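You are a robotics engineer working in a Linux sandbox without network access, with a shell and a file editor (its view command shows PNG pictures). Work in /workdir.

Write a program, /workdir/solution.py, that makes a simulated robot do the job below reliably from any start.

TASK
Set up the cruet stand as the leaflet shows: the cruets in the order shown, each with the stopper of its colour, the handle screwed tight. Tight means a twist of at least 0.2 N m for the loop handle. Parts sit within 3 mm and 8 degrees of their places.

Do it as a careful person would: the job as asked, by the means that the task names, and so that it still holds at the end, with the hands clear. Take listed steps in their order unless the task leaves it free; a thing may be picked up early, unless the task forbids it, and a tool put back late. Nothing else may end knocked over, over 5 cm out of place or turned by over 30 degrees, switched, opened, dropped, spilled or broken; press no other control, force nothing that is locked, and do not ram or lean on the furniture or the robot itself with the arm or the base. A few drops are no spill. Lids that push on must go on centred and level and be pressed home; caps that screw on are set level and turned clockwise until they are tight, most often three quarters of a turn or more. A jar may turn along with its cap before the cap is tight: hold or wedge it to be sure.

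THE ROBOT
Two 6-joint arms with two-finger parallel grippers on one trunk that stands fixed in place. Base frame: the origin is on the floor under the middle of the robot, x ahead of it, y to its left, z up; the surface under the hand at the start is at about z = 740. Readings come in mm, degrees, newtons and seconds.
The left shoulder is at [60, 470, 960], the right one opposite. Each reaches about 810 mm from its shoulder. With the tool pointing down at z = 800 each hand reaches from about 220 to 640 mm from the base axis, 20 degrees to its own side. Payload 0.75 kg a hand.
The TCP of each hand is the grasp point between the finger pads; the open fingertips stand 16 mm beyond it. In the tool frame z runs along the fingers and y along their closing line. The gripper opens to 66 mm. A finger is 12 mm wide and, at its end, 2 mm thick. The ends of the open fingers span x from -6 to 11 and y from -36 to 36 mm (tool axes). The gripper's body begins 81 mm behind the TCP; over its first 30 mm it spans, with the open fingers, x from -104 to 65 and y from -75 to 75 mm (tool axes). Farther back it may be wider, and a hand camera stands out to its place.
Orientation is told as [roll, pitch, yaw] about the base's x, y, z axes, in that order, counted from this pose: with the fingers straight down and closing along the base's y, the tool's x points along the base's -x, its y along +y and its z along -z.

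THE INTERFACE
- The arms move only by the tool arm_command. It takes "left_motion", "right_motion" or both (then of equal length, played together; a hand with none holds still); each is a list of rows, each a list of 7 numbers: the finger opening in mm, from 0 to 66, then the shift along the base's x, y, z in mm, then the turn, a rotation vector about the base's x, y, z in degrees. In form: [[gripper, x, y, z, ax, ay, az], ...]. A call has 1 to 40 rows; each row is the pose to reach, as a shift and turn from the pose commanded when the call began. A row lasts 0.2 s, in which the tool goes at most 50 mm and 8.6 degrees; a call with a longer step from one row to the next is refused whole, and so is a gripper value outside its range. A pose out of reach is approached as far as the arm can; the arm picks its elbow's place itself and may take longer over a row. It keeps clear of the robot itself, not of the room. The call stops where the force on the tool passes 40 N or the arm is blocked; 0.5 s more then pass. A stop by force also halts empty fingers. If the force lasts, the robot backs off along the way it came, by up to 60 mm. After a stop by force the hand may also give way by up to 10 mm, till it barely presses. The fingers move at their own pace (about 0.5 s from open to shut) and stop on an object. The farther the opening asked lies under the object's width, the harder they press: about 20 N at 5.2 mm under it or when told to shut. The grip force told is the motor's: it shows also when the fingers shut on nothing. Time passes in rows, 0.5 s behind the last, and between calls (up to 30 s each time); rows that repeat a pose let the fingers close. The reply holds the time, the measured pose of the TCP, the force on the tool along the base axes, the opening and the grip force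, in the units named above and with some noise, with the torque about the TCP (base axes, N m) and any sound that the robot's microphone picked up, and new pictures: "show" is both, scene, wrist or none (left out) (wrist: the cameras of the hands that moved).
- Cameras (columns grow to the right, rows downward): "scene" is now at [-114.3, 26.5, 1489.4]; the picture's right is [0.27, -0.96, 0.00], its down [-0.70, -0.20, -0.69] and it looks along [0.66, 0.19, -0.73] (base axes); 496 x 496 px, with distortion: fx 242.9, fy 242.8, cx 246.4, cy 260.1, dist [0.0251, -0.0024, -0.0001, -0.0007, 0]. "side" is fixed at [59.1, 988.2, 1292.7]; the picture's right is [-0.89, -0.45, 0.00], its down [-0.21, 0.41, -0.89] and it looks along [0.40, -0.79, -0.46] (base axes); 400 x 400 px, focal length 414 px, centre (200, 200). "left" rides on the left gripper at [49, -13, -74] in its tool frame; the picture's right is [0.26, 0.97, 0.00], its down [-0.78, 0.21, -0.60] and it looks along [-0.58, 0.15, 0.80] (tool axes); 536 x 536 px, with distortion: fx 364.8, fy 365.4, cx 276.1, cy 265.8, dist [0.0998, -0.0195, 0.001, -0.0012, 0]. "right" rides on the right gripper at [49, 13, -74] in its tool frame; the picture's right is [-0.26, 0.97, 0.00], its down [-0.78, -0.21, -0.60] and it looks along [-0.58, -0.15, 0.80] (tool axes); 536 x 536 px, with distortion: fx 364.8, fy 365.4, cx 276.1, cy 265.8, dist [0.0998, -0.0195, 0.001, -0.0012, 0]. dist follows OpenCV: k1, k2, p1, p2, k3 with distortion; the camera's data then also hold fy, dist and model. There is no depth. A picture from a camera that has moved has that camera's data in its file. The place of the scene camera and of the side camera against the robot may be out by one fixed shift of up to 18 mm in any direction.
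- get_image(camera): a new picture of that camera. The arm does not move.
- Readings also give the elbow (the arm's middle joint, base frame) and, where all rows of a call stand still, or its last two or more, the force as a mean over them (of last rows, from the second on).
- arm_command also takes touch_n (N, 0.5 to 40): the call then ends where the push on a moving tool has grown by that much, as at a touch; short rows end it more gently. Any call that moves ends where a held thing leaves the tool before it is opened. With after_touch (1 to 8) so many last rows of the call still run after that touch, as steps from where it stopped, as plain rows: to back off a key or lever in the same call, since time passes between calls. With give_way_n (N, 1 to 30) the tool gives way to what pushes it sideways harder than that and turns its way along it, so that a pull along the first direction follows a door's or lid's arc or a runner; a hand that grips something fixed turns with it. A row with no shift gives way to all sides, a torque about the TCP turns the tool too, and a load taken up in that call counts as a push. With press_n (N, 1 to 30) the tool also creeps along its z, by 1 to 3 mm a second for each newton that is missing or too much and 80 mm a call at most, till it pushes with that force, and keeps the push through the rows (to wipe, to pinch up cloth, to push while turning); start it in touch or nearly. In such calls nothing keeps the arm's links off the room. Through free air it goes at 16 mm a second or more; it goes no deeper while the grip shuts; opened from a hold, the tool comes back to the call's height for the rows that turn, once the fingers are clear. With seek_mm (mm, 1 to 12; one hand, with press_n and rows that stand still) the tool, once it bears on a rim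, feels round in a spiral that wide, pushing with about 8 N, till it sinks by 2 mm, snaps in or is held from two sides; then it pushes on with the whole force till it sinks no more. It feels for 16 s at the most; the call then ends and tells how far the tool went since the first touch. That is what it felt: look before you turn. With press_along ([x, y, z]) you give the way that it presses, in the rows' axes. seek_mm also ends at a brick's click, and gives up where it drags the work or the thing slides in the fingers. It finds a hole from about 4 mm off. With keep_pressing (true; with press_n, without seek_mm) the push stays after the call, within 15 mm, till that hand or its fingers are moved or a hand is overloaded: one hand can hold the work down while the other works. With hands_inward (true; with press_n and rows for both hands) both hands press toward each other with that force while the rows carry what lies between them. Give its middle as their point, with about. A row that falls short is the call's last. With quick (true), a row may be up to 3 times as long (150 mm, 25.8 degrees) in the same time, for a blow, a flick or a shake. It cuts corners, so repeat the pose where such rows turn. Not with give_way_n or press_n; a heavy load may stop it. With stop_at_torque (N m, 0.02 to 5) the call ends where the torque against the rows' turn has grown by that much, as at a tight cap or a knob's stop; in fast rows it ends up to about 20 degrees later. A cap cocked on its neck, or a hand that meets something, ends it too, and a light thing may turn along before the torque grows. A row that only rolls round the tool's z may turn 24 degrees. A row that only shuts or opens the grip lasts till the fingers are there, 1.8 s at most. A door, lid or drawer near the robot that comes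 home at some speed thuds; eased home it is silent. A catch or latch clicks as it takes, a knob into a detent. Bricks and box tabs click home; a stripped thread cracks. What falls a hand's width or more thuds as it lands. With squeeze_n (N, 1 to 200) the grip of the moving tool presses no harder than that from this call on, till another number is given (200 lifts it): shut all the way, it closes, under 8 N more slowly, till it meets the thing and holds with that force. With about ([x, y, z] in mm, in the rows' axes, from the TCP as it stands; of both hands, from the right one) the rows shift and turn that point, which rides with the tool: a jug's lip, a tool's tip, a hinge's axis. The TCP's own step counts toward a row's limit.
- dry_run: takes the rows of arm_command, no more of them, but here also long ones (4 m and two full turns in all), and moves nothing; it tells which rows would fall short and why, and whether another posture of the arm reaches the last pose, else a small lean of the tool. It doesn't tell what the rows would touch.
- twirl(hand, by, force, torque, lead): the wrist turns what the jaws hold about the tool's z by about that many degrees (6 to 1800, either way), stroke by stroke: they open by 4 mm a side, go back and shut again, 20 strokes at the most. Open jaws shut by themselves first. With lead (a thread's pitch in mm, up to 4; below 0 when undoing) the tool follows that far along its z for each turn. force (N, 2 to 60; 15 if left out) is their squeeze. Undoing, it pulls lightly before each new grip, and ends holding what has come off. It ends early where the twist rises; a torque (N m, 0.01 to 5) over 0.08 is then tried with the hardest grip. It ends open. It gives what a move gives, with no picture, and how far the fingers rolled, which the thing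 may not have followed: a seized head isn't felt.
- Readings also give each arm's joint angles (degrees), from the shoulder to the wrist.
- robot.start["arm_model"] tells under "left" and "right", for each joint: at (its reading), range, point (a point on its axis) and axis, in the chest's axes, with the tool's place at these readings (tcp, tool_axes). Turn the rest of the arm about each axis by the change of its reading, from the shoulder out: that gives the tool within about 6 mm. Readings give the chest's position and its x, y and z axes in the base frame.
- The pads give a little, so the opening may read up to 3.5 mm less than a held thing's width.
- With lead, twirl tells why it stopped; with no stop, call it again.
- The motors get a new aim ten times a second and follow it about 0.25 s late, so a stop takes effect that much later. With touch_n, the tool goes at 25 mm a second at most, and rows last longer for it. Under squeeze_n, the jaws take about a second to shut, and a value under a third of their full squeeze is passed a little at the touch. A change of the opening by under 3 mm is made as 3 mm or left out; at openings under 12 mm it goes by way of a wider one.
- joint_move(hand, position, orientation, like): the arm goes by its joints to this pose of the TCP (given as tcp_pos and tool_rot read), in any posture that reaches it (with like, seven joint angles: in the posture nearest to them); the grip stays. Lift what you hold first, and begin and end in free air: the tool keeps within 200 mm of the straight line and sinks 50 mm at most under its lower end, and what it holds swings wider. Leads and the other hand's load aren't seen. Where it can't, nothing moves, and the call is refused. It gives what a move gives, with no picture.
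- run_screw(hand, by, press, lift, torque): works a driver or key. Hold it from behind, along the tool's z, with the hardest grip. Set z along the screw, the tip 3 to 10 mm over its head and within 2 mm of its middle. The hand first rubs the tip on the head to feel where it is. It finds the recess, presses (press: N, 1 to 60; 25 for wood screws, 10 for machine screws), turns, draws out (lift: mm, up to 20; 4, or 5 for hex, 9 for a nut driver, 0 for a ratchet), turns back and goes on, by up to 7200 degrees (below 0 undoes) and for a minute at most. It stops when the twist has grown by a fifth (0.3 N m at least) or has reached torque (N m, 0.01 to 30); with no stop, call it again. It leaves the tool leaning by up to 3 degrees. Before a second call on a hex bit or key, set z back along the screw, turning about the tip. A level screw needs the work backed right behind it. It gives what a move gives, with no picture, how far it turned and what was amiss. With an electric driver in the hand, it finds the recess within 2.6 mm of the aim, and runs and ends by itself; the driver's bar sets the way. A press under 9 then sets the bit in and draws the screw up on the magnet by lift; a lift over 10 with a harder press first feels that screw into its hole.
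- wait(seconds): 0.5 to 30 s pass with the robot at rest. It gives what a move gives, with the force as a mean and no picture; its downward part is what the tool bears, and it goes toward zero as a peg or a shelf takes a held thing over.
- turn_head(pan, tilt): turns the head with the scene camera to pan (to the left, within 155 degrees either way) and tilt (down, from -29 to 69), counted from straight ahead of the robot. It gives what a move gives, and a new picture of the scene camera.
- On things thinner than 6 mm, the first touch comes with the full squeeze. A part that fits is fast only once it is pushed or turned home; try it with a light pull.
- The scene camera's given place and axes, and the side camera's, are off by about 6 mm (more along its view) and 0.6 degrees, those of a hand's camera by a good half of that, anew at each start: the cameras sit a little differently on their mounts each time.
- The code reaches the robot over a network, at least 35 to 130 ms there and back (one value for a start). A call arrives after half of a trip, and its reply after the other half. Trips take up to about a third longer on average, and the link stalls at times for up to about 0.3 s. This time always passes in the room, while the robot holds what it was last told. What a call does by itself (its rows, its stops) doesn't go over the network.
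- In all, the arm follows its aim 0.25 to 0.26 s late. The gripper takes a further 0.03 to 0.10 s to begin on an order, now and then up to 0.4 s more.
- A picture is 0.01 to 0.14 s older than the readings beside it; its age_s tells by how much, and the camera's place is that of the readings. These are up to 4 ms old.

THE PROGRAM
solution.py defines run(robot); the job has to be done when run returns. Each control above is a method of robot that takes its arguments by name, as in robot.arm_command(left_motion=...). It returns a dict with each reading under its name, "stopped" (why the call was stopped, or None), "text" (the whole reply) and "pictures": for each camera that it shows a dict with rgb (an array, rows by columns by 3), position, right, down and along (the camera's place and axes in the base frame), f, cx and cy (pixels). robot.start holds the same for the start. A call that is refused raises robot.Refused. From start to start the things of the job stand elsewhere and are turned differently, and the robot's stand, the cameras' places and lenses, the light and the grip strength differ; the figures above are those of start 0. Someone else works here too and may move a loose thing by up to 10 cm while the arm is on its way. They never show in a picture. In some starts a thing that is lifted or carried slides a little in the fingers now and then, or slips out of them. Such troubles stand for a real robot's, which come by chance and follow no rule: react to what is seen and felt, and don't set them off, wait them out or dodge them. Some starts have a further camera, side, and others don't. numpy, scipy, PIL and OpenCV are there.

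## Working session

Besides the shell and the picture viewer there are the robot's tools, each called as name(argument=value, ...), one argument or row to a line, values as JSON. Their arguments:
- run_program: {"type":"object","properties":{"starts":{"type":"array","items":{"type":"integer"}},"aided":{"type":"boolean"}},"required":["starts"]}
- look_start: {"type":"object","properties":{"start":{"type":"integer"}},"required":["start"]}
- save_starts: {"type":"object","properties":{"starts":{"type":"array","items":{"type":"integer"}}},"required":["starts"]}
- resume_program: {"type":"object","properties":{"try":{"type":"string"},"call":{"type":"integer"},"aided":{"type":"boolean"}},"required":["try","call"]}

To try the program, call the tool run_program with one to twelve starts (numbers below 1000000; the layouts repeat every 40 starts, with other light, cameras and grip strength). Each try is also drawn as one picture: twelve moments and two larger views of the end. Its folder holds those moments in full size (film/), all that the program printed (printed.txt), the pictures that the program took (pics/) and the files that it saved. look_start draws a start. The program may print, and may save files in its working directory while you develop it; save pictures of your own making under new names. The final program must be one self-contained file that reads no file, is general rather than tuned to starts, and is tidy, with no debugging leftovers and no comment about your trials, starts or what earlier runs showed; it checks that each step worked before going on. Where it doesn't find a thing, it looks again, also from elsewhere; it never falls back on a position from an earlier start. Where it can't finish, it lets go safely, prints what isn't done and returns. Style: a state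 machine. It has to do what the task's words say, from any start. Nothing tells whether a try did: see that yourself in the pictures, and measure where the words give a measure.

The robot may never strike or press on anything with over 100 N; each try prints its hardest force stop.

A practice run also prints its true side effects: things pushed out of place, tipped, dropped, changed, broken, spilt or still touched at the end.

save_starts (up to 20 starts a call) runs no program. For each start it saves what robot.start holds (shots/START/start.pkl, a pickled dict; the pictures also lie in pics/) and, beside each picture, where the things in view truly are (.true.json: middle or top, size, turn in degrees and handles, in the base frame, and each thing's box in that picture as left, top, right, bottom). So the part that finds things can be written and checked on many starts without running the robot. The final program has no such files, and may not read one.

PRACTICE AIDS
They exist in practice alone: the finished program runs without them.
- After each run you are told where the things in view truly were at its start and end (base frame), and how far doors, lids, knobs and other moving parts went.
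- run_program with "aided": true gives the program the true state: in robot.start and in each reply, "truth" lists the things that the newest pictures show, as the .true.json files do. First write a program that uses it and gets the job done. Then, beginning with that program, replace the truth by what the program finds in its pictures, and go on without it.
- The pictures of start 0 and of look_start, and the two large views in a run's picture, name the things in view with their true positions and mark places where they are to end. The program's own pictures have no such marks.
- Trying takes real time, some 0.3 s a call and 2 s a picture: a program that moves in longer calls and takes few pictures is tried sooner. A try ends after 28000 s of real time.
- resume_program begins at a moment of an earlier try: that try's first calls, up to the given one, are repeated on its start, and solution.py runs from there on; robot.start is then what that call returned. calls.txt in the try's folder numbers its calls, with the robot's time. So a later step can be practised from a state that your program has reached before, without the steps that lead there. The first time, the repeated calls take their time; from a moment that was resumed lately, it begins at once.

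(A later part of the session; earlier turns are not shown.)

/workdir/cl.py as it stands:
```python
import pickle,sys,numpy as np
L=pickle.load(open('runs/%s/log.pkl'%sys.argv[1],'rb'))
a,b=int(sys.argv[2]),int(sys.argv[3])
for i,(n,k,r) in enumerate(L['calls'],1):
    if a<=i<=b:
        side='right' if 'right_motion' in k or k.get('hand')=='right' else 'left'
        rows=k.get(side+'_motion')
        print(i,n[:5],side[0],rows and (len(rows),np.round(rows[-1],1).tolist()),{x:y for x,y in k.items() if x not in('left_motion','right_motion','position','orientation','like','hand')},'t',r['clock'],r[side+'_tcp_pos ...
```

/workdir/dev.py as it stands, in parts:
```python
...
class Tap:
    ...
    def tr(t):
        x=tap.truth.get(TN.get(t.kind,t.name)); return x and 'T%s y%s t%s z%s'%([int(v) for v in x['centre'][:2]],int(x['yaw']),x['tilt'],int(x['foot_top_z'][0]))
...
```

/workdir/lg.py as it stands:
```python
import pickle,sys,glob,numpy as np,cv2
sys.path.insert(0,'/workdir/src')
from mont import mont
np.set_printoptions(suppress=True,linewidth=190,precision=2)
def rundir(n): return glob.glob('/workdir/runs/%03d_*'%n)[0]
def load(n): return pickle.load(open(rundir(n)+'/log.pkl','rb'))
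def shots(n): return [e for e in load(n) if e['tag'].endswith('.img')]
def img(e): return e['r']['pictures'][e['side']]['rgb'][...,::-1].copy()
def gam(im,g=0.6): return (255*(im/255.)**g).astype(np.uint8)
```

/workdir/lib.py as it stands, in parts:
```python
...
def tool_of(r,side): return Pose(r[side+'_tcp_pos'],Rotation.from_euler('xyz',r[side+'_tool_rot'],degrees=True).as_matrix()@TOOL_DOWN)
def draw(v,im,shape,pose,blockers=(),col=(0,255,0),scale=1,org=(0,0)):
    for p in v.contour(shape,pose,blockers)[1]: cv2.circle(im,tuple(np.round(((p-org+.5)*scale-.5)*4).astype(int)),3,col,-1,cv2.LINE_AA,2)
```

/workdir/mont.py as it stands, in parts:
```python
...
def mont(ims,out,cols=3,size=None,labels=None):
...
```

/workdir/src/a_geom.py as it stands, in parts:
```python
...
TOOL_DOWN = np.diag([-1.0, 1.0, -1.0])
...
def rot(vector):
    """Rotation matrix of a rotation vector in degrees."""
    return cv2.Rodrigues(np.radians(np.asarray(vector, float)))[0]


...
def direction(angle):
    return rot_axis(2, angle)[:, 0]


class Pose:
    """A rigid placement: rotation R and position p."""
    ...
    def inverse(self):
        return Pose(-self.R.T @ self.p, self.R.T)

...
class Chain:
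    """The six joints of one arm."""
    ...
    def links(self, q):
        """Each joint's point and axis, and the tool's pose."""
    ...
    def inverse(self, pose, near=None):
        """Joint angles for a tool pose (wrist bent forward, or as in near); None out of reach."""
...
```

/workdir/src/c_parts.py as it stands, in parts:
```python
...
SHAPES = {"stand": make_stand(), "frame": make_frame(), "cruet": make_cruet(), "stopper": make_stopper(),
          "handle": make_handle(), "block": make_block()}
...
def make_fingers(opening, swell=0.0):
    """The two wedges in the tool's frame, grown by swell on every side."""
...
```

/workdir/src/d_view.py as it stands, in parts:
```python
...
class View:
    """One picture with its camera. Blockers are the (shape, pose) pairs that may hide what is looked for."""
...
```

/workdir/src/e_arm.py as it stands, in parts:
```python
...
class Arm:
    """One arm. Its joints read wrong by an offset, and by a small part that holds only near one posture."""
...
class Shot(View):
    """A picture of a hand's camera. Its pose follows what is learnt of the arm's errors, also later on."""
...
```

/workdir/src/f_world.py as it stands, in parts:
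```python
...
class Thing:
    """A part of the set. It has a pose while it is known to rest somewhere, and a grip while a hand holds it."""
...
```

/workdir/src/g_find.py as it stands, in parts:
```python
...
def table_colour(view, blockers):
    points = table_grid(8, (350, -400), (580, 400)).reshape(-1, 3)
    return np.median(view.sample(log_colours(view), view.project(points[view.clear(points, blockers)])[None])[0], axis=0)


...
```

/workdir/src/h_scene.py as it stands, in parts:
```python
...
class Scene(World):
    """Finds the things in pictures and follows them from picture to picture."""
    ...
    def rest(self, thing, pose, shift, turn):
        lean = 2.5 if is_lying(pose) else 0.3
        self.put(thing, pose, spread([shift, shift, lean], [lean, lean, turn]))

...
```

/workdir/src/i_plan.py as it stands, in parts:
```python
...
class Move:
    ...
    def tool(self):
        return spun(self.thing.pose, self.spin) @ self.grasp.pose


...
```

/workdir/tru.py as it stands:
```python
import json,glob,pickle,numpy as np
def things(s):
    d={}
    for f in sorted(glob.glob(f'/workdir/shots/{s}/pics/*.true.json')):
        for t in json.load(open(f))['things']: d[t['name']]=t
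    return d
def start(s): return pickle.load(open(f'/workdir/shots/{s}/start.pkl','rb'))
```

```bash
cd /workdir && cat > tr.sh <<'E'
#!/bin/bash
# tr.sh RUN from to : trace lines between two call numbers
awk -F'[/ ]' -v a=${2:-0} -v b=${3:-99999} '$1>=a && $1<=b' runs/$1/trace.txt | cut -c1-${W:-190}
E
chmod +x tr.sh; for s in 1 4 5 6; do echo "=== $s"; ./tr.sh 022_start$s | grep -E "MOVE|SETBACK|missed|lost|survey|mounts|post " | awk '!/SETBACK/ || !seen[$4$5$6$7$8$9]++' | cut -c1-150 ; done
```

```text
=== 1
2/0 mounts ([ 48.9 -12.3 -75.7] 0.75) ([ 51.4  11.1 -80.2] 0.69)
2/0 -- survey 
23/10 == MOVE stand left 0 15 cost 0.40 from [566.4 206.8 780. ]  to [532.  235.7 740. ] False T[568, 199] y105 t0 z740
51/15 -- study_post T[535, 223] y104 t0 z740
56/17    post 15.90
61/19    post 15.95
61/19 == MOVE frame left 0 0 cost 2.67 from [548.1 421.2 750. ]  to None None T[553, 413] y-153 t0 z740
100/27 == MOVE blue cruet left 30 345 cost 1.30 from [570.7  61.8 790. ]  to None None T[571, 53] y170 t0 z740
132/35 == MOVE pink cruet left 30 300 cost 1.93 from [ 417.9 -110.   790. ]  to None None T[415, -117] y-141 t0 z740
170/43 == MOVE green cruet right 40 45 cost 7.20 from [ 660.8 -120.1  790. ]  to [416.  24. 740.] False T[658, -130] y110 t0 z740
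197/49 == MOVE green cruet left 8 210 cost 0.15 from [416.1  23.1 789.9]  to None None T[415, 17] y169 t0 z740
228/56 !! SETBACK the green cruet did not go home
251/61 == MOVE yellow cruet right 8 15 cost 6.67 from [ 402.  -199.5  790. ]  to [416. -48. 740.] False T[398, -206] y20 t0 z740
277/67 == MOVE yellow cruet left 20 255 cost 0.65 from [414.2 -48.5 790. ]  to None None T[412, -55] y49 t0 z740
319/75 == MOVE pink stopper left 15 30 cost 1.99 from [427.8 184.9 760. ]  to None None T[429, 179] y169 t0 z740
356/83 == MOVE green stopper left 15 255 cost 1.97 from [405.7  98.4 760. ]  to None None T[405, 93] y-111 t0 z740
385/90 !! SETBACK the green stopper did not go home
408/95 == MOVE yellow stopper right 28 345 cost 8.17 from [ 613.  -193.1  760. ]  to [420.  28. 740.] False T[608, -201] y-135 t0 z740
431/101 == MOVE yellow stopper left 15 315 cost 1.94 from [421.   28.7 760. ]  to None None T[419, 22] y-104 t0 z740
472/109 !! SETBACK no way to grasp the blue stopper was found
=== 4
2/0 mounts ([ 54.5 -11.9 -77.7] 0.72) ([ 46.1  14.9 -73.5] 0.74)
2/0 -- survey 
23/10 == MOVE stand left 0 345 cost 0.09 from [472.1  94.9 780. ]  to [443.2 129.3 740. ] False T[471, 93] y-76 t0 z740
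41/15 -- study_post T[441, 128] y-77 t0 z740
46/17    post 12.98
51/19    post 13.89
51/19 == MOVE frame left 0 270 cost 2.62 from [496.3 321.5 750. ]  to None None T[496, 320] y62 t0 z740
86/27 == MOVE blue cruet left 8 345 cost 0.10 from [320.2 141.3 790. ]  to None None T[319, 140] y-22 t0 z740
119/35 == MOVE green cruet left 8 300 cost 0.08 from [333.6  62.  790.1]  to None None T[333, 62] y-120 t0 z740
153/43 == MOVE pink cruet left 40 315 cost 2.70 from [ 413.5 -124.3  790. ]  to None None T[413, -124] y-57 t0 z740
182/51 == MOVE yellow cruet right 40 315 cost 5.24 from [ 467.5 -195.4  789.9]  to None None T[468, -195] y-86 t0 z740
195/55 !! SETBACK the right arm was stopped: stopped in row 6 (right hand): the held thi
200/56 -- survey T[506, -153] y-43 t90 z734
221/66 == MOVE yellow cruet right 90 0 cost 11.57 from [ 509.2 -149.5  758.7] lying to [431.3 -66.8 758.6] True T[506, -153] y-43 t90 z734
253/72 == MOVE yellow cruet right 48 0 cost 5.30 from [ 438.2 -114.9  759.2] lying to None None T[436, -110] y-169 t90 z736
294/80 == MOVE green stopper right 28 0 cost 3.45 from [498.1 -57.4 759.9]  to None None T[497, -57] y73 t0 z740
323/88 == MOVE yellow stopper left 28 300 cost 3.65 from [ 283.8 -171.   760. ]  to None None T[282, -171] y86 t0 z740
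367/96 == MOVE pink stopper right 46 0 cost 7.48 from [ 286.  -287.9  749.8] lying to None None T[286, -288] y-81 t90 z735
374/98 !! SETBACK the right arm did not get there
379/99 == MOVE pink stopper right 46 0 cost 7.49 from [ 286.8 -287.9  749.7] lying to None None T[286, -288] y-81 t90 z735
388/101 == MOVE pink stopper right 46 0 cost 7.47 from [ 286.9 -287.9  749.8] lying to None None T[286, -288] y-81 t90 z735
397/103 == MOVE pink stopper right 46 0 cost 7.45 from [ 287.  -287.9  749.8] lying to None None T[286, -288] y-81 t90 z735
406/105 == MOVE pink stopper right 46 0 cost 7.43 from [ 287.1 -287.8  749.8] lying to None None T[286, -288] y-81 t90 z735
415/107 == MOVE pink stopper right 46 0 cost 7.42 from [ 287.1 -287.8  749.8] lying to None None T[286, -288] y-81 t90 z735
424/109 == MOVE pink stopper right 46 0 cost 7.40 from [ 287.1 -287.8  749.8] lying to None None T[286, -288] y-81 t90 z735
433/111 == MOVE pink stopper right 46 0 cost 7.39 from [ 287.2 -287.8  749.9] lying to None None T[286, -288] y-81 t90 z735
442/113 == MOVE pink stopper right 46 0 cost 7.38 from [ 287.2 -287.8  749.9] lying to None None T[286, -288] y-81 t90 z735
451/115 == MOVE pink stopper right 46 0 cost 7.37 from [ 287.2 -287.8  749.9] lying to None None T[286, -288] y-81 t90 z735
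460/117 == MOVE pink stopper right 46 0 cost 7.36 from [ 287.2 -287.7  749.9] lying to None None T[286, -288] y-81 t90 z735
469/119 == MOVE pink stopper right 46 0 cost 7.35 from [ 287.2 -287.7  749.9] lying to None None T[286, -288] y-81 t90 z735
478/121 == MOVE pink stopper right 46 0 cost 7.34 from [ 287.3 -287.7  750. ] lying to None None T[286, -288] y-81 t90 z735
487/123 == MOVE pink stopper right 46 0 cost 7.34 from [ 287.3 -287.7  750. ] lying to None None T[286, -288] y-81 t90 z735
496/125 == MOVE pink stopper right 46 0 cost 7.33 from [ 287.3 -287.7  750. ] lying to None None T[286, -288] y-81 t90 z735
505/127 == MOVE pink stopper right 46 0 cost 7.30 from [ 287.3 -287.7  750. ] lying to None None T[286, -288] y-81 t90 z735
514/129 == MOVE pink stopper right 46 0 cost 7.29 from [ 287.3 -287.7  750. ] lying to None None T[286, -288] y-81 t90 z735
523/131 == MOVE pink stopper right 46 0 cost 7.28 from [ 287.3 -287.7  750. ] lying to None None T[286, -288] y-81 t90 z735
532/133 == MOVE pink stopper right 46 0 cost 7.28 from [ 287.3 -287.7  750.1] lying to None None T[286, -288] y-81 t90 z735
541/135 == MOVE pink stopper right 46 0 cost 7.28 from [ 287.3 -287.7  750.1] lying to None None T[286, -288] y-81 t90 z735
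550/137 == MOVE pink stopper right 46 0 cost 7.27 from [ 287.3 -287.7  750.1] lying to None None T[286, -288] y-81 t90 z735
559/139 == MOVE pink stopper right 46 0 cost 7.27 from [ 287.3 -287.7  750.1] lying to None None T[286, -288] y-81 t90 z735
568/141 == MOVE pink stopper right 46 0 cost 7.26 from [ 287.4 -287.7  750.1] lying to None None T[286, -288] y-81 t90 z735
577/143 == MOVE pink stopper right 46 0 cost 7.26 from [ 287.4 -287.6  750.1] lying to None None T[286, -288] y-81 t90 z735
586/145 == MOVE pink stopper right 46 0 cost 7.25 from [ 287.4 -287.6  750.1] lying to None None T[286, -288] y-81 t90 z735
=== 5
2/0 mounts ([ 48.6  -8.7 -71.8] 0.71) ([ 50.7  12.5 -74.8] 0.75)
2/0 -- survey 
23/10 == MOVE blue cruet left 8 315 cost 6.08 from [392.6  85.5 790. ]  to [496. 348. 740.] False T[394, 87] y-59 t0 z740
47/16 == MOVE frame left 15 0 cost 9.44 from [530.5 120.6 750. ]  to [332. 236. 740.] False T[532, 121] y-179 t0 z740
71/22 == MOVE stand right 35 75 cost 2.28 from [522.7 -43.3 780. ]  to [440.3  99.6 740. ] False T[523, -42] y6 t0 z740
100/27 -- study_post T[426, 108] y2 t0 z740
105/29    post 3.26
110/31    post 4.02
110/31 == MOVE frame left 15 0 cost 2.84 from [333.5 236.2 750. ]  to None None T[335, 238] y-120 t0 z740
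137/38 !! SETBACK the frame did not go home
160/43 == MOVE blue cruet left 8 0 cost 0.08 from [498.  348.2 790. ]  to None None T[500, 348] y-28 t0 z740
174/47 !! SETBACK the left arm was stopped: stopped in row 7 (left hand): the held thing
179/48 -- survey T[403, 230] y118 t90 z732
199/58 == MOVE blue cruet left 48 0 cost 4.57 from [397.7 226.8 758.6] lying to None None T[403, 230] y118 t90 z732
201/59 == MOVE blue cruet left 8 285 cost 0.10 from [401.4 229.8 790. ]  to None None T[403, 230] y118 t90 z732
203/60    missed blue cruet (0.03 1.00 False [27.4  5.8  0.4  0.4 -1.1  1.6])
203/60 == MOVE blue cruet left 48 0 cost 4.55 from [397.3 227.2 759. ] lying to None None T[403, 230] y118 t90 z732
205/61 == MOVE blue cruet left 8 285 cost 0.10 from [401.  229.7 790. ]  to None None T[403, 230] y118 t90 z732
207/62    missed blue cruet (0.03 1.00 False [27.8  4.6  0.   0.3 -1.5 -0.4])
207/62 == MOVE blue cruet left 48 0 cost 4.55 from [397.4 227.2 759. ] lying to None None T[403, 230] y118 t90 z732
209/63 == MOVE blue cruet left 8 285 cost 0.10 from [401.2 229.7 790. ]  to None None T[403, 230] y118 t90 z732
211/64    missed blue cruet (0.06 1.00 False [25.8  4.9  0.8  0.2 -1.5 -1.9])
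211/64 == MOVE blue cruet left -48 180 cost 5.48 from [397.4 227.2 759. ] lying to None None T[403, 230] y118 t90 z732
247/72 == MOVE yellow cruet right 30 345 cost 1.96 from [ 581.5 -163.2  790. ]  to None None T[580, -164] y-93 t0 z740
287/80 == MOVE pink cruet right 40 315 cost 2.79 from [ 456.2 -206.   790. ]  to None None T[454, -206] y93 t0 z740
323/88 == MOVE green cruet right 30 90 cost 1.47 from [ 419.2 -287.6  789.9]  to None None T[416, -287] y-116 t0 z740
356/96 == MOVE blue stopper left 15 15 cost 1.96 from [349.7  14.6 759.9]  to None None T[350, 15] y154 t0 z740
388/104 == MOVE green stopper left 15 300 cost 2.30 from [400.8 -57.  760. ]  to None None T[400, -57] y11 t0 z740
428/112 == MOVE pink stopper left 15 345 cost 1.96 from [288.5   0.3 759.9]  to None None T[288, 1] y164 t0 z740
461/120 == MOVE yellow stopper right 38 300 cost 4.30 from [ 480.8 -274.3  760.1]  to None None T[478, -275] y36 t0 z740
501/128 == MOVE handle left -96 180 cost 14.18 from [458.5 270.1 749.2] lying to [459.4 267.  753.8] True T[460, 270] y-120 t96 z729
530/134 == MOVE handle left 52 0 cost 8.10 from [466.  314.8 748.6] lying to [496. 248. 740.] False T[467, 315] y170 t96 z729
558/140 == MOVE handle left 0 0 cost 0.99 from [494.1 244.7 790.1]  to None None T[497, 246] y-44 t0 z740
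597/147 !! SETBACK the handle did not go home
604/149    missed green stopper (0.25 1.00 False [-1.8 -1.4  4.9  0.1 -0.3  0.5])
606/150    missed green stopper (0.13 0.98 False [-1.1 -0.2  1.1  0.   0.1 -0.1])
621/151    missed yellow stopper (0.66 1.00 True [-15.1  -7.5  -0.6   0.4   0.3  -7.4])
621/151    missed green stopper (0.16 0.75 False [-1.2  0.3 -0.9 -0.1  0.3 -0.2])
625/152    missed green stopper (0.13 0.87 False [ 1.5  1.9 -2.2  0.2  0.3 -1.4])
661/158    missed handle (0.04 1.00 False [-0.6  1.8 -0.2  0.5  0.3 -2.3])
662/158 == MOVE handle left 52 0 cost 7.84 from [335.7 274.4 748.1] lying to [492. 248. 740.] False T[335, 275] y91 t96 z729
685/164    missed blue cruet (0.37 0.75 False [ 0.3  1.1 -0.3  0.  -0.2  0.4])
686/164 == MOVE handle left 0 0 cost 1.07 from [491.1 246.9 790.1]  to None None T[494, 247] y-43 t0 z740
=== 6
2/0 mounts ([ 48.  -15.6 -72.7] 0.74) ([ 43.9  13.3 -66.1] 0.67)
2/0 -- survey 
23/10 -- study_post 
28/12    post -0.49
33/14    post 83.37
33/14 == MOVE frame left 15 90 cost 2.99 from [408.4 374.9 750. ]  to None None T[408, 378] y-78 t0 z740
74/22 == MOVE blue cruet left 8 270 cost 0.09 from [296.3 118.  790. ]  to None None T[300, 118] y-78 t0 z740
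112/30 == MOVE green cruet left 20 330 cost 0.52 from [547.  135.4 790. ]  to None None T[550, 140] y-32 t0 z740
151/38 == MOVE yellow cruet left 30 285 cost 1.46 from [ 287.4 -161.1  790. ]  to None None T[294, -159] y70 t0 z740
174/41 !! SETBACK the fingers closed to 0.0 mm on the yellow cruet
179/42 == MOVE yellow cruet left 30 285 cost 1.44 from [ 287.6 -160.4  790. ]  to None None T[292, -228] y177 t90 z732
190/45    missed yellow cruet (0.07 0.89 False [-3.3 -0.5  0.6  0.1 -0.1  0.1])
191/45 == MOVE pink cruet right 40 330 cost 3.45 from [ 538.4 -186.5  790. ]  to None None T[546, -180] y58 t0 z740
228/53 !! SETBACK no way to grasp the yellow cruet was found
280/64 !! SETBACK the right arm did not get there
```

```bash
cd /workdir && cat vw.py; cat lib.py; ls runs/022_start6 runs/022_start6/pics | head -30; ./tr.sh 022_start6 151 240
```

```text
from lib import *
import sys
def LOG(n): return pickle.load(open(rundir(n)+'/log.pkl','rb'))
def mkview(G,d):
    return View(G['log'][d['n']]['r']['pictures'][d['side']],Pose(*d['cam']))
def overlay(G,d,size=536,marks=True):
    v=mkview(G,d); im=gam(v.rgb[...,::-1].copy(),.8); sc=size/536; im=cv2.resize(im,None,fx=sc,fy=sc,interpolation=cv2.INTER_CUBIC if sc>1 else cv2.INTER_AREA)
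    items=[(SHAPES[k.split()[-1]],Pose(*p)) for k,p in d['poses'].items()]; F=(make_fingers(d['w'],.6),Pose(*d['tool']))
    if marks:
        for s,p in items: draw(v,im,s,p,[F]+[o for o in items if o[1] is not p],scale=sc)
    return im
if __name__=='__main__':
    G=LOG(int(sys.argv[1])); ids=eval(sys.argv[2]) if len(sys.argv)>2 else range(len(G['views'])); size=int(sys.argv[3]) if len(sys.argv)>3 else 500
    ids=list(ids)
    mont([overlay(G,G['views'][i],size,len(sys.argv)<=4) for i in ids],'v/a.jpg',max(1,1600//size),None,['%d %s'%(i,G['views'][i]['tag']) for i in ids])
import glob as _g
for _f in sorted(_g.glob('/workdir/src/[a-z]_*.py')): exec(compile(open(_f).read(),_f,'exec'))
from lg import *
from tru import *
def tool_of(r,side): return Pose(r[side+'_tcp_pos'],Rotation.from_euler('xyz',r[side+'_tool_rot'],degrees=True).as_matrix()@TOOL_DOWN)
def draw(v,im,shape,pose,blockers=(),col=(0,255,0),scale=1,org=(0,0)):
    for p in v.contour(shape,pose,blockers)[1]: cv2.circle(im,tuple(np.round(((p-org+.5)*scale-.5)*4).astype(int)),3,col,-1,cv2.LINE_AA,2)
runs/022_start6:
calls.txt
film
film.png
log.pkl
pics
printed.txt
solution.py
trace.txt

runs/022_start6/pics:
000_left.json
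000_left.png
000_right.json
000_right.png
000_scene.json
000_scene.png
000_side.json
000_side.png
006_left.json
006_left.png
008_left.json
008_left.png
011_left.json
011_left.png
013_left.json
013_left.png
016_left.json
016_left.png
018_right.json
151/38    after T[382, 83] y-2 t0 z756 [378.3  79.4 805.5] True stand T[416, 114] y-92 t0 z740 ([412.6 109.9 740. ] 84.54)
151/38 == MOVE yellow cruet left 30 285 cost 1.46 from [ 287.4 -161.1  790. ]  to None None T[294, -159] y70 t0 z740
172/41 -- grip T[294, -159] y70 t0 z740
172/41    grip yellow cruet [-4.5 -1.4 -2.6] [0.4 0.5 0.3]
174/41 !! SETBACK the fingers closed to 0.0 mm on the yellow cruet
174/41 -- recover T[292, -228] y177 t90 z732
179/42 == MOVE yellow cruet left 30 285 cost 1.44 from [ 287.6 -160.4  790. ]  to None None T[292, -228] y177 t90 z732
190/45    missed yellow cruet (0.07 0.89 False [-3.3 -0.5  0.6  0.1 -0.1  0.1])
190/45    find yellow cruet (1.36 [ 286.7 -183.5  758.6] True)
190/45 -- withdraw T[292, -228] y177 t90 z732
191/45 == MOVE pink cruet right 40 330 cost 3.45 from [ 538.4 -186.5  790. ]  to None None T[546, -180] y58 t0 z740
200/48 -- grip T[546, -180] y58 t0 z740
200/48    grip pink cruet [-0.7 -0.1 -0.1] [-0.  -0.2  0. ]
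203/49    held pink cruet 0.52 0.72 [ 0.2 -0.   0.9  0.1  0.2  0. ]
204/49 -- carry T[543, -182] y58 t1 z842
205/49 -- insert T[385, 149] y177 t1 z852
207/50    held pink cruet 0.53 0.72 [ 0.1  0.3 -0.2  0.  -0.  -0. ]
209/51    held pink cruet 0.54 0.68 [ 0.3  1.2 -0.2 -0.3 -0.4  0. ]
216/51    entry pink cruet [-0.4 -2.1 34.7]
219/51    down pink cruet 0.60
221/51    pressed pink cruet 0.72
222/52    held pink cruet 0.51 0.56 [-0.1 -0.6  0.  -1.1  0.1  0. ]
222/52    in pink cruet [-0.1 -1.   1.7] 1.22
228/53    after T[386, 149] y170 t0 z756 [383.8 144.4 805.3] True stand T[416, 114] y-92 t0 z740 ([413.1 109.9 740. ] 84.52)
228/53 !! SETBACK no way to grasp the yellow cruet was found
228/53 -- recover 
233/54 !! SETBACK no way to grasp the yellow cruet was found
233/54 -- recover 
238/55 !! SETBACK no way to grasp the yellow cruet was found
238/55 -- recover 
```

```bash
cd /workdir && cat lg.py mont.py; ls runs/022_start6/pics | grep png | tr '\n' ' '; head -30 runs/022_start6/calls.txt | cut -c1-120; python3 cl.py 022_start6 151 176 | cut -c1-230
```

```text
import pickle,sys,glob,numpy as np,cv2
sys.path.insert(0,'/workdir/src')
from mont import mont
np.set_printoptions(suppress=True,linewidth=190,precision=2)
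def rundir(n): return glob.glob('/workdir/runs/%03d_*'%n)[0]
def load(n): return pickle.load(open(rundir(n)+'/log.pkl','rb'))
def shots(n): return [e for e in load(n) if e['tag'].endswith('.img')]
def img(e): return e['r']['pictures'][e['side']]['rgb'][...,::-1].copy()
def gam(im,g=0.6): return (255*(im/255.)**g).astype(np.uint8)
import sys,cv2,numpy as np
def mont(ims,out,cols=3,size=None,labels=None):
    ims=[cv2.imread(i) if isinstance(i,str) else i for i in ims]
    if size: ims=[cv2.resize(i,(size,int(size*i.shape[0]/i.shape[1])),interpolation=cv2.INTER_CUBIC if size>i.shape[1] else cv2.INTER_AREA) for i in ims]
    H=max(i.shape[0] for i in ims);W=max(i.shape[1] for i in ims)
    rows=(len(ims)+cols-1)//cols
    M=np.zeros((rows*H,cols*W,3),np.uint8)
    for k,i in enumerate(ims):
        M[k//cols*H:k//cols*H+i.shape[0],k%cols*W:k%cols*W+i.shape[1]]=i
        if labels: cv2.putText(M,str(labels[k]),(k%cols*W+3,k//cols*H+14),0,0.45,(0,255,255),1,cv2.LINE_AA)
    cv2.imwrite(out,M,[cv2.IMWRITE_JPEG_QUALITY,92] if out.endswith('jpg') else [])
if __name__=='__main__':
    fs=sys.argv[4:]
    mont(fs,sys.argv[1],int(sys.argv[2]),int(sys.argv[3]),[f.split('/')[-1][:-4] for f in fs])
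000_left.png 000_right.png 000_scene.png 000_side.png 006_left.png 008_left.png 011_left.png 013_left.png 016_left.png 018_right.png 021_right.png 023_right.png 026_right.png 028_right.png 031_left.png 033_left.png 037_left.png 040_left.png 044_left.png 046_left.png 059_left.png 068_left.png 074_left.png 076_left.png 084_left.png 090_left.png 093_left.png 096_left.png 099_left.png 103_left.png 108_left.png 110_left.png 128_left.png 134_left.png 137_left.png 139_left.png 148_left.png 157_left.png 161_left.png 164_left.png 172_left.png 177_left.png 181_left.png 183_left.png 196_left.png 209_left.png 211_left.png 213_left.png 221_left.png 226_right.png 228_right.png 231_right.png 235_right.png 240_right.png 242_right.png 256_right.png 261_right.png 267_right.png 273_right.png 277_right.png 281_right.png 285_right.png 290_right.png 294_right.png 298_right.png 303_right.png 307_right.png 313_right.png 321_right.png 326_right.png 332_right.png 337_right.png 341_right.png 345_right.png 350_right.png 356_right.png 360_right.png 364_right.png 368_right.png 372_right.png 377_right.png 1 0.8 s joint_move
2 1.7 s joint_move
3 4.8 s arm_command
4 7.0 s arm_command
5 7.7 s arm_command
6 9.7 s arm_command
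7 10.5 s arm_command
8 12.5 s arm_command
9 13.2 s arm_command
10 15.1 s arm_command
11 15.8 s arm_command
12 18.2 s arm_command
13 19.0 s arm_command
14 22.4 s arm_command
15 23.2 s arm_command
16 25.0 s arm_command
17 25.7 s arm_command
18 27.7 s arm_command
19 28.5 s arm_command
20 30.3 s arm_command
21 31.1 s arm_command
22 33.5 s arm_command
23 34.2 s arm_command
24 51.4 s arm_command
25 52.1 s arm_command
26 53.6 s arm_command
27 54.6 s arm_command
28 56.4 s arm_command
29 59.7 s arm_command
30 60.4 s arm_command
151 arm_c l (6, [66.0, -2.4, 1.8, 61.5, 0.0, 0.3, -0.3]) {} t 224.1 [378.8, 86.3, 944.9] F [0.4, -1.2, -5.3] M [-0.17, -0.15, -0.04] w 65.9 0.0 q6 61.5  
152 arm_c l (14, [66.0, -84.9, -240.4, -29.5, -6.5, -11.0, -70.7]) {} t 227.7 [295.5, -151.0, 929.0] F [-5.0, 13.6, -0.5] M [0.03, -0.03, -0.02] w 65.9 0.0 q6 -2.1  
153 arm_c l (1, [66.0, 0.0, 0.0, 0.0, 0.0, 0.0, 0.0]) {'show': 'wrist'} t 228.5 [295.3, -152.4, 929.6] F [-5.6, 14.3, -1.3] M [-0.17, -0.12, 0.0] w 65.9 0.1 q6 -2.3  
154 arm_c l (4, [66.0, 3.0, 2.3, -67.6, 0.6, 0.1, 0.4]) {} t 230.0 [295.4, -153.5, 866.9] F [0.5, -2.5, 3.2] M [0.24, 0.06, -0.01] w 65.9 0.1 q6 -3.1  
155 arm_c l (1, [66.0, 0.0, 0.0, 0.0, 0.0, 0.0, 0.0]) {'show': 'wrist'} t 230.8 [295.6, -153.4, 866.5] F [0.5, -1.1, 2.8] M [0.24, 0.05, -0.03] w 65.9 0.0 q6 -3.1  
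156 arm_c l (3, [42.0, 0.4, -2.5, 23.8, -2.8, -1.5, 0.7]) {} t 232.0 [297.5, -150.4, 860.3] F [5.3, -14.8, -1.6] M [0.25, 0.11, -0.07] w 42.1 0.1 q6 -2.0  
157 arm_c l (2, [42.0, -0.6, -3.1, 5.2, -0.7, -0.3, -0.1]) {} t 233.0 [296.9, -151.9, 863.0] F [-0.5, 0.3, -4.1] M [0.0, 0.07, 0.04] w 42.1 0.1 q6 -1.6  
158 arm_c l (2, [42.0, -2.1, 3.9, -40.5, 3.2, 1.2, -0.0]) {} t 233.9 [294.9, -152.3, 853.6] F [-0.4, 1.8, 1.8] M [0.26, 0.12, -0.02] w 42.1 0.1 q6 -1.4  
159 arm_c l (2, [42.0, 3.5, 4.8, -5.3, 0.7, 0.3, 0.4]) {} t 234.9 [296.2, -148.8, 847.7] F [-1.7, 3.2, 1.6] M [-0.02, 0.01, -0.01] w 42.1 0.2 q6 -1.4  
160 arm_c l (2, [42.0, -1.1, -9.4, 43.8, -3.9, -1.5, -0.4]) {} t 235.8 [296.5, -151.9, 857.7] F [0.4, -0.3, -3.5] M [0.1, 0.06, -0.01] w 42.1 0.1 q6 -1.6  
161 arm_c l (9, [42.0, 0.3, 7.2, -66.1, 3.3, 2.1, 0.2]) {'touch_n': 16} t 239.7 [296.3, -150.3, 827.1] F [0.9, -2.3, 2.5] M [0.25, 0.07, 0.02] w 42.1 0.1 q6 -2.2  
162 arm_c l (2, [42.0, 2.5, -8.4, 38.8, -3.4, -1.3, -0.1]) {} t 240.6 [296.8, -153.5, 833.2] F [-1.1, 1.6, -4.0] M [-0.23, -0.05, 0.0] w 42.1 0.2 q6 -2.3  
163 arm_c l (2, [42.0, -2.6, 9.8, -41.1, 3.7, 1.5, 0.1]) {} t 241.6 [295.1, -149.5, 821.1] F [-2.8, 6.8, 1.6] M [-0.11, 0.01, 0.02] w 42.1 0.0 q6 -2.3  
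164 arm_c l (2, [42.0, 4.1, -8.7, 44.3, -3.8, -1.5, 0.1]) {} t 242.5 [297.4, -152.5, 835.9] F [3.0, -8.6, -3.3] M [0.09, 0.01, -0.06] w 42.1 0.0 q6 -1.9  
165 arm_c l (2, [42.0, -5.6, 7.5, -43.7, 3.7, 1.5, -0.2]) {} t 243.5 [295.3, -147.7, 825.3] F [1.8, -1.7, 2.5] M [0.19, 0.12, 0.0] w 42.1 0.1 q6 -1.9  
166 arm_c l (2, [42.0, 1.4, -5.7, 7.1, -1.1, -0.4, -0.1]) {} t 244.4 [296.5, -152.0, 828.7] F [-3.4, 8.3, 1.4] M [0.13, 0.0, -0.02] w 42.1 0.0 q6 -2.3  
167 arm_c l (1, [42.0, 0.0, 0.0, 0.0, 0.0, 0.0, 0.0]) {'show': 'wrist'} t 245.2 [296.2, -152.3, 828.7] F [-2.6, 6.3, 2.1] M [0.16, 0.03, 0.0] w 42.1 0.1 q6 -2.3  
168 arm_c l (2, [42.0, 1.6, 5.1, -6.6, 0.9, 0.4, 0.3]) {} t 246.3 [296.3, -151.9, 826.3] F [1.0, -1.2, 2.5] M [0.07, -0.01, 0.03] w 42.1 0.0 q6 -2.5  
169 arm_c l (2, [42.0, 2.0, -3.7, 34.9, -2.6, -1.0, 0.0]) {} t 247.3 [296.6, -151.0, 831.8] F [3.8, -11.2, -2.8] M [0.06, 0.0, 0.0] w 42.1 0.1 q6 -2.1  
170 arm_c l (2, [42.0, -2.0, 2.1, -30.6, 2.1, 0.9, -0.1]) {} t 248.2 [297.4, -150.7, 826.3] F [-4.5, 12.5, 1.0] M [0.08, 0.08, -0.02] w 42.1 0.0 q6 -2.0  
171 arm_c l (2, [42.0, -2.6, -3.2, 30.5, -2.1, -0.8, -0.3]) {} t 249.2 [294.9, -152.1, 832.1] F [6.0, -14.6, -2.2] M [0.11, 0.0, 0.0] w 42.1 0.0 q6 -2.0  
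172 arm_c l (2, [42.0, 2.7, 7.4, -35.3, 2.8, 1.1, 0.5]) {} t 250.1 [296.7, -147.8, 824.7] F [2.2, -3.0, 2.2] M [0.21, 0.14, -0.04] w 42.1 0.1 q6 -2.1  
173 arm_c l (3, [0.0, 0.0, 0.0, 0.0, 0.0, 0.0, 0.0]) {} t 251.4 [297.1, -147.3, 824.2] F [-0.5, -0.9, 1.2] M [0.06, -0.02, 0.01] w 0.0 26.2 q6 -2.4  
174 arm_c l (3, [42.0, 0.0, 0.0, 0.0, 0.0, 0.0, 0.0]) {} t 252.8 [297.1, -146.3, 823.0] F [-3.2, 9.0, 1.1] M [-0.2, -0.08, 0.01] w 42.4 0.2 q6 -2.4  
175 joint l None {} t 253.6 [296.8, -145.3, 817.8] F [0.5, -0.3, 2.6] M [-0.1, -0.04, -0.02] w 42.4 0.0 q6 -2.4  
176 arm_c l (3, [42.0, 1.6, -3.6, 14.0, -1.3, -0.5, 0.1]) {} t 254.7 [297.0, -144.6, 817.0] F [1.6, -4.3, -0.7] M [0.24, 0.04, -0.03] w 42.4 0.1 q6 -2.3  
```

```bash
cd /workdir && cat > vw.py <<'E'
from lib import *
import sys,os
def LOG(run):
    G=pickle.load(open('/workdir/runs/%s/log.pkl'%run,'rb')); fs=sorted([f for f in glob.glob('/workdir/runs/%s/pics/*.png'%run) if not os.path.basename(f).startswith('000')],key=lambda f:int(os.path.basename(f).split('_')[0]))
    ns=[i for i,(n,k,r) in enumerate(G['calls'],1) if k.get('show')]; assert len(ns)==len(fs),(len(ns),len(fs))
    G['file']=dict(zip(ns,fs)); G['by']={d['n']:d for d in G['views']}; return G
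def picture(G,d): return dict(d['pic'],rgb=cv2.imread(G['file'][d['n']])[...,::-1].copy())
def mkview(G,d): return View(picture(G,d),Pose(*d['cam']))
def overlay(G,d,size=536,marks=True):
    v=mkview(G,d); im=gam(v.rgb[...,::-1].copy(),.8); sc=size/536; im=cv2.resize(im,None,fx=sc,fy=sc,interpolation=cv2.INTER_CUBIC if sc>1 else cv2.INTER_AREA)
    items=[(SHAPES[k.split()[-1]],Pose(*p)) for k,p in d['poses'].items()]; F=(make_fingers(d['w'],.6),Pose(*d['tool']))
    if marks:
        for s,p in items: draw(v,im,s,p,[F]+[o for o in items if o[1] is not p],scale=sc)
    return im
def rebuild(G,d,prev=None):
    """A Scene and Shot as at view d, with the poses of view prev (default d)."""
    arm=Arm.__new__(Arm); arm.side=d['side']; arm.chain=Chain(arm.side); arm.mount=Pose(*d['mount']); arm.reading=arm.anchor=d['q']; arm.width=d['w']; arm.local=np.zeros(6); arm.held=None
    arm.offset=arm.chain.inverse(Pose(*d['tool']),d['q'])-d['q']
    things={}
    for k,p in (prev or d)['poses'].items():
        w=k.split(); t=things[k]=Thing(w[-1],w[0] if len(w)>1 else None); t.pose=Pose(*p)
    sc=Scene([arm],list(things.values())); sc.table_colour[arm]=d['table']; sc.wall=G['maps'][3]; sc.clutter,sc.on_table,sc.leaflets=G['maps'][:3]
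    sc.covariance[:6,:6]*=.02
    for t in things.values(): sc.rest(t,t.pose,1.5,2)
    shot=Shot(arm,picture(G,d))
    if d['held']: t=arm.held=things[d['held']]; t.grip=shot.tool.inverse()@Pose(*d['poses'][d['held']]); t.pose=None
    return sc,shot,things
if __name__=='__main__':
    G=LOG(sys.argv[1]); a,b=int(sys.argv[2]),int(sys.argv[3]); size=int(sys.argv[4]) if len(sys.argv)>4 else 450
    ds=[d for d in G['views'] if a<=d['n']<=b]
    mont([overlay(G,d,size,len(sys.argv)<=5) for d in ds],'v/a.jpg',min(len(ds),max(1,1400//size)),None,['%d %s'%(d['n'],d['tag']) for d in ds])
E
python3 vw.py 022_start6 153 190 400 && echo ok
```

```text
ok
```

View /workdir/v/a.jpg

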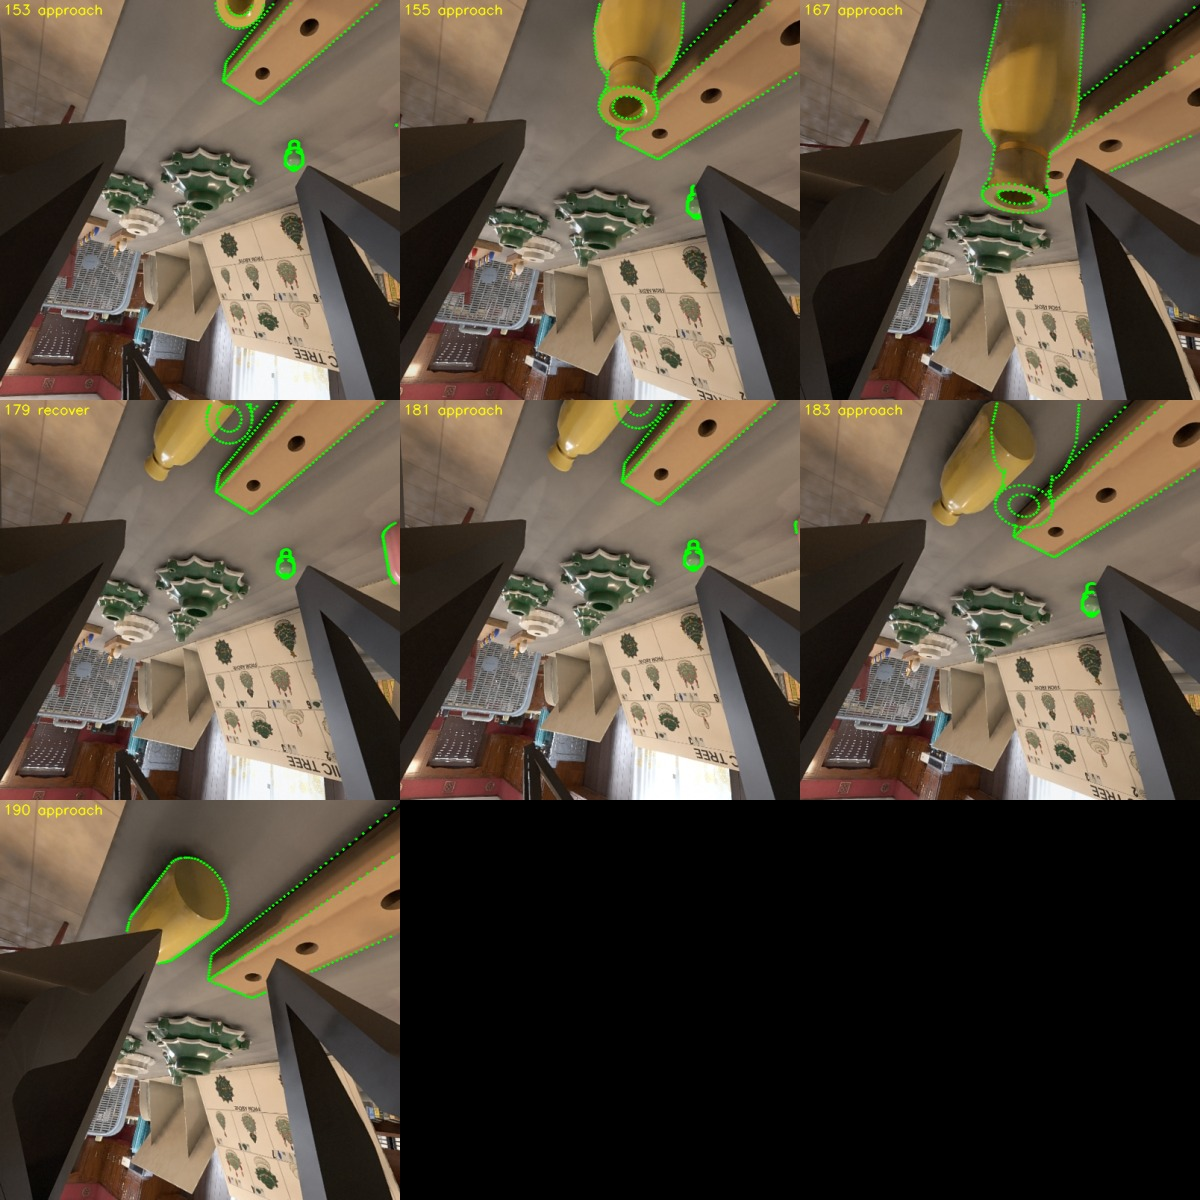

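```bash
cd /workdir && cat > fr.py <<'E'
from lib import *
def episodes(run):
    G=pickle.load(open('/workdir/runs/%s/log.pkl'%run,'rb')); cmd={}; last={}; out=[]
    def joints(r,side):
        c=np.array(r[side+'_joint angles'])[[0,1,3,4,5,6]]; f=Chain(side).inverse(tool_of(r,side),c); return c if f is None or abs(f-c).max()>.5 else f
    for i,(n,k,r) in enumerate(G['calls'],1):
        side='right' if 'right_motion' in k or k.get('hand')=='right' else 'left'; ch=Chain(side); q=joints(r,side)
        if n=='joint_move': cmd[side]=Pose(k['position'],Rotation.from_euler('xyz',k['orientation'],degrees=True).as_matrix()@TOOL_DOWN)
        elif n=='arm_command':
            P=cmd[side]; poses=[P]+[Pose(P.p+row[1:4],rot(row[4:])@P.R) for row in k[side+'_motion']]; cmd[side]=poses[-1]
            qs=[ch.inverse(p,q) for p in poses]
            if not r['stopped'] and 'press_n' not in k and all(x is not None for x in qs) and side in last:
                pts,_,pose=ch.links(q); w=(np.array([pts[2],pts[3],pts[3]+110*pose.axis])-pts[0])@direction(ch.sign*q[0])@[.5,.4,1.]
                out.append(dict(run=run,i=i,side=side,q0=last[side][0],q=q,cmds=np.array(qs),w=w,dt=r['clock']-last[side][1],opt=set(k)-{side+'_motion'},r=np.hypot(*(pose.p-ch.shoulder)[:2]),width=r[side+'_gripper_width']))
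        last[side]=(q,r['clock'])
    return out
if __name__=='__main__':
    E=sum([episodes(os.path.basename(d)) for d in sorted(glob.glob('/workdir/runs/02[12]_*'))],[]) if (os:=__import__('os')) else 0
    pickle.dump(E,open('eps.pkl','wb')); print(len(E))
    for j in (0,1,2,3,4,5):
      print('joint',j+1)
      for lo,hi in (((0,500),(500,700),(700,850),(850,1300)) if j==1 else ((0,1300),)):
        for sgn in (1,-1):
          s=''
          for name,f in (('long',lambda e,c:len(c)>5 and abs(e['q']-e['q0'])[j]>1.5),('step rev',lambda e,c:len(c)<=4 and abs(c[-1]-c[0])>abs(e['q']-e['q0'])[j]+.3),('step on',lambda e,c:len(c)<=4 and abs(c[-1]-c[0])<=abs(e['q']-e['q0'])[j]+.3)):
            v=[(e['cmds'][-1]-e['q'])[j] for e in E if lo<=e['w']<hi and sgn*(e['q']-e['q0'])[j]>.12 and sgn*(e['cmds'][-1]-e['cmds'][-3 if len(e['cmds'])>2 else 0])[j]>0.02 and f(e,e['cmds'][:,j])]
            s+=' | %s n=%3d %5.2f +-%.2f'%(name,len(v),np.median(v) if v else 0,np.std(v) if v else 0)
          print('  w',lo,hi,'%+d'%sgn,s)
E
python3 fr.py
```

```text
2593
joint 1
  w 0 1300 +1  | long n= 89  0.17 +-0.26 | step rev n=  8  0.23 +-0.23 | step on n=117  0.14 +-0.17
  w 0 1300 -1  | long n=132 -0.18 +-0.13 | step rev n=  7 -0.17 +-0.18 | step on n=106 -0.12 +-0.11
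joint 2
  w 0 500 +1  | long n= 31  0.13 +-2.20 | step rev n=  3  0.29 +-0.04 | step on n= 12 -0.03 +-0.13
  w 0 500 -1  | long n= 78 -1.63 +-0.31 | step rev n=  4 -1.81 +-3.17 | step on n=  2 -1.43 +-0.32
  w 500 700 +1  | long n= 21 -0.15 +-0.25 | step rev n=  1 -0.15 +-0.00 | step on n= 17 -0.12 +-0.14
  w 500 700 -1  | long n= 68 -2.24 +-0.24 | step rev n=  2 -2.15 +-0.00 | step on n=  0  0.00 +-0.00
  w 700 850 +1  | long n= 87 -0.32 +-0.27 | step rev n= 22 -0.24 +-0.53 | step on n= 60 -0.35 +-0.29
  w 700 850 -1  | long n=110 -2.61 +-0.23 | step rev n= 19 -2.76 +-0.51 | step on n=  3 -2.84 +-0.26
  w 850 1300 +1  | long n= 76 -0.47 +-0.47 | step rev n= 44 -0.47 +-0.38 | step on n= 41 -0.61 +-0.68
  w 850 1300 -1  | long n= 69 -3.04 +-0.30 | step rev n= 32 -3.08 +-0.49 | step on n=  9 -3.42 +-0.34
joint 3
  w 0 1300 +1  | long n=205  0.09 +-0.32 | step rev n= 95  0.11 +-0.48 | step on n=183 -0.01 +-0.49
  w 0 1300 -1  | long n=293 -0.76 +-0.49 | step rev n= 93 -0.71 +-0.62 | step on n= 96 -0.44 +-0.75
joint 4
  w 0 1300 +1  | long n=158  0.21 +-0.33 | step rev n= 11  0.51 +-4.25 | step on n= 49  0.15 +-0.28
  w 0 1300 -1  | long n=171 -0.16 +-1.97 | step rev n= 11 -0.29 +-0.49 | step on n= 72 -0.16 +-0.37
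joint 5
  w 0 1300 +1  | long n=322  0.25 +-0.28 | step rev n= 12  0.63 +-0.50 | step on n= 20  0.09 +-0.53
  w 0 1300 -1  | long n=243 -0.27 +-0.34 | step rev n= 40 -0.56 +-0.36 | step on n=112 -0.28 +-0.25
joint 6
  w 0 1300 +1  | long n=208  0.25 +-1.95 | step rev n= 13  0.47 +-0.19 | step on n= 73  0.18 +-0.46
  w 0 1300 -1  | long n=227 -0.30 +-0.44 | step rev n= 10 -0.55 +-0.54 | step on n= 59 -0.14 +-2.12
```

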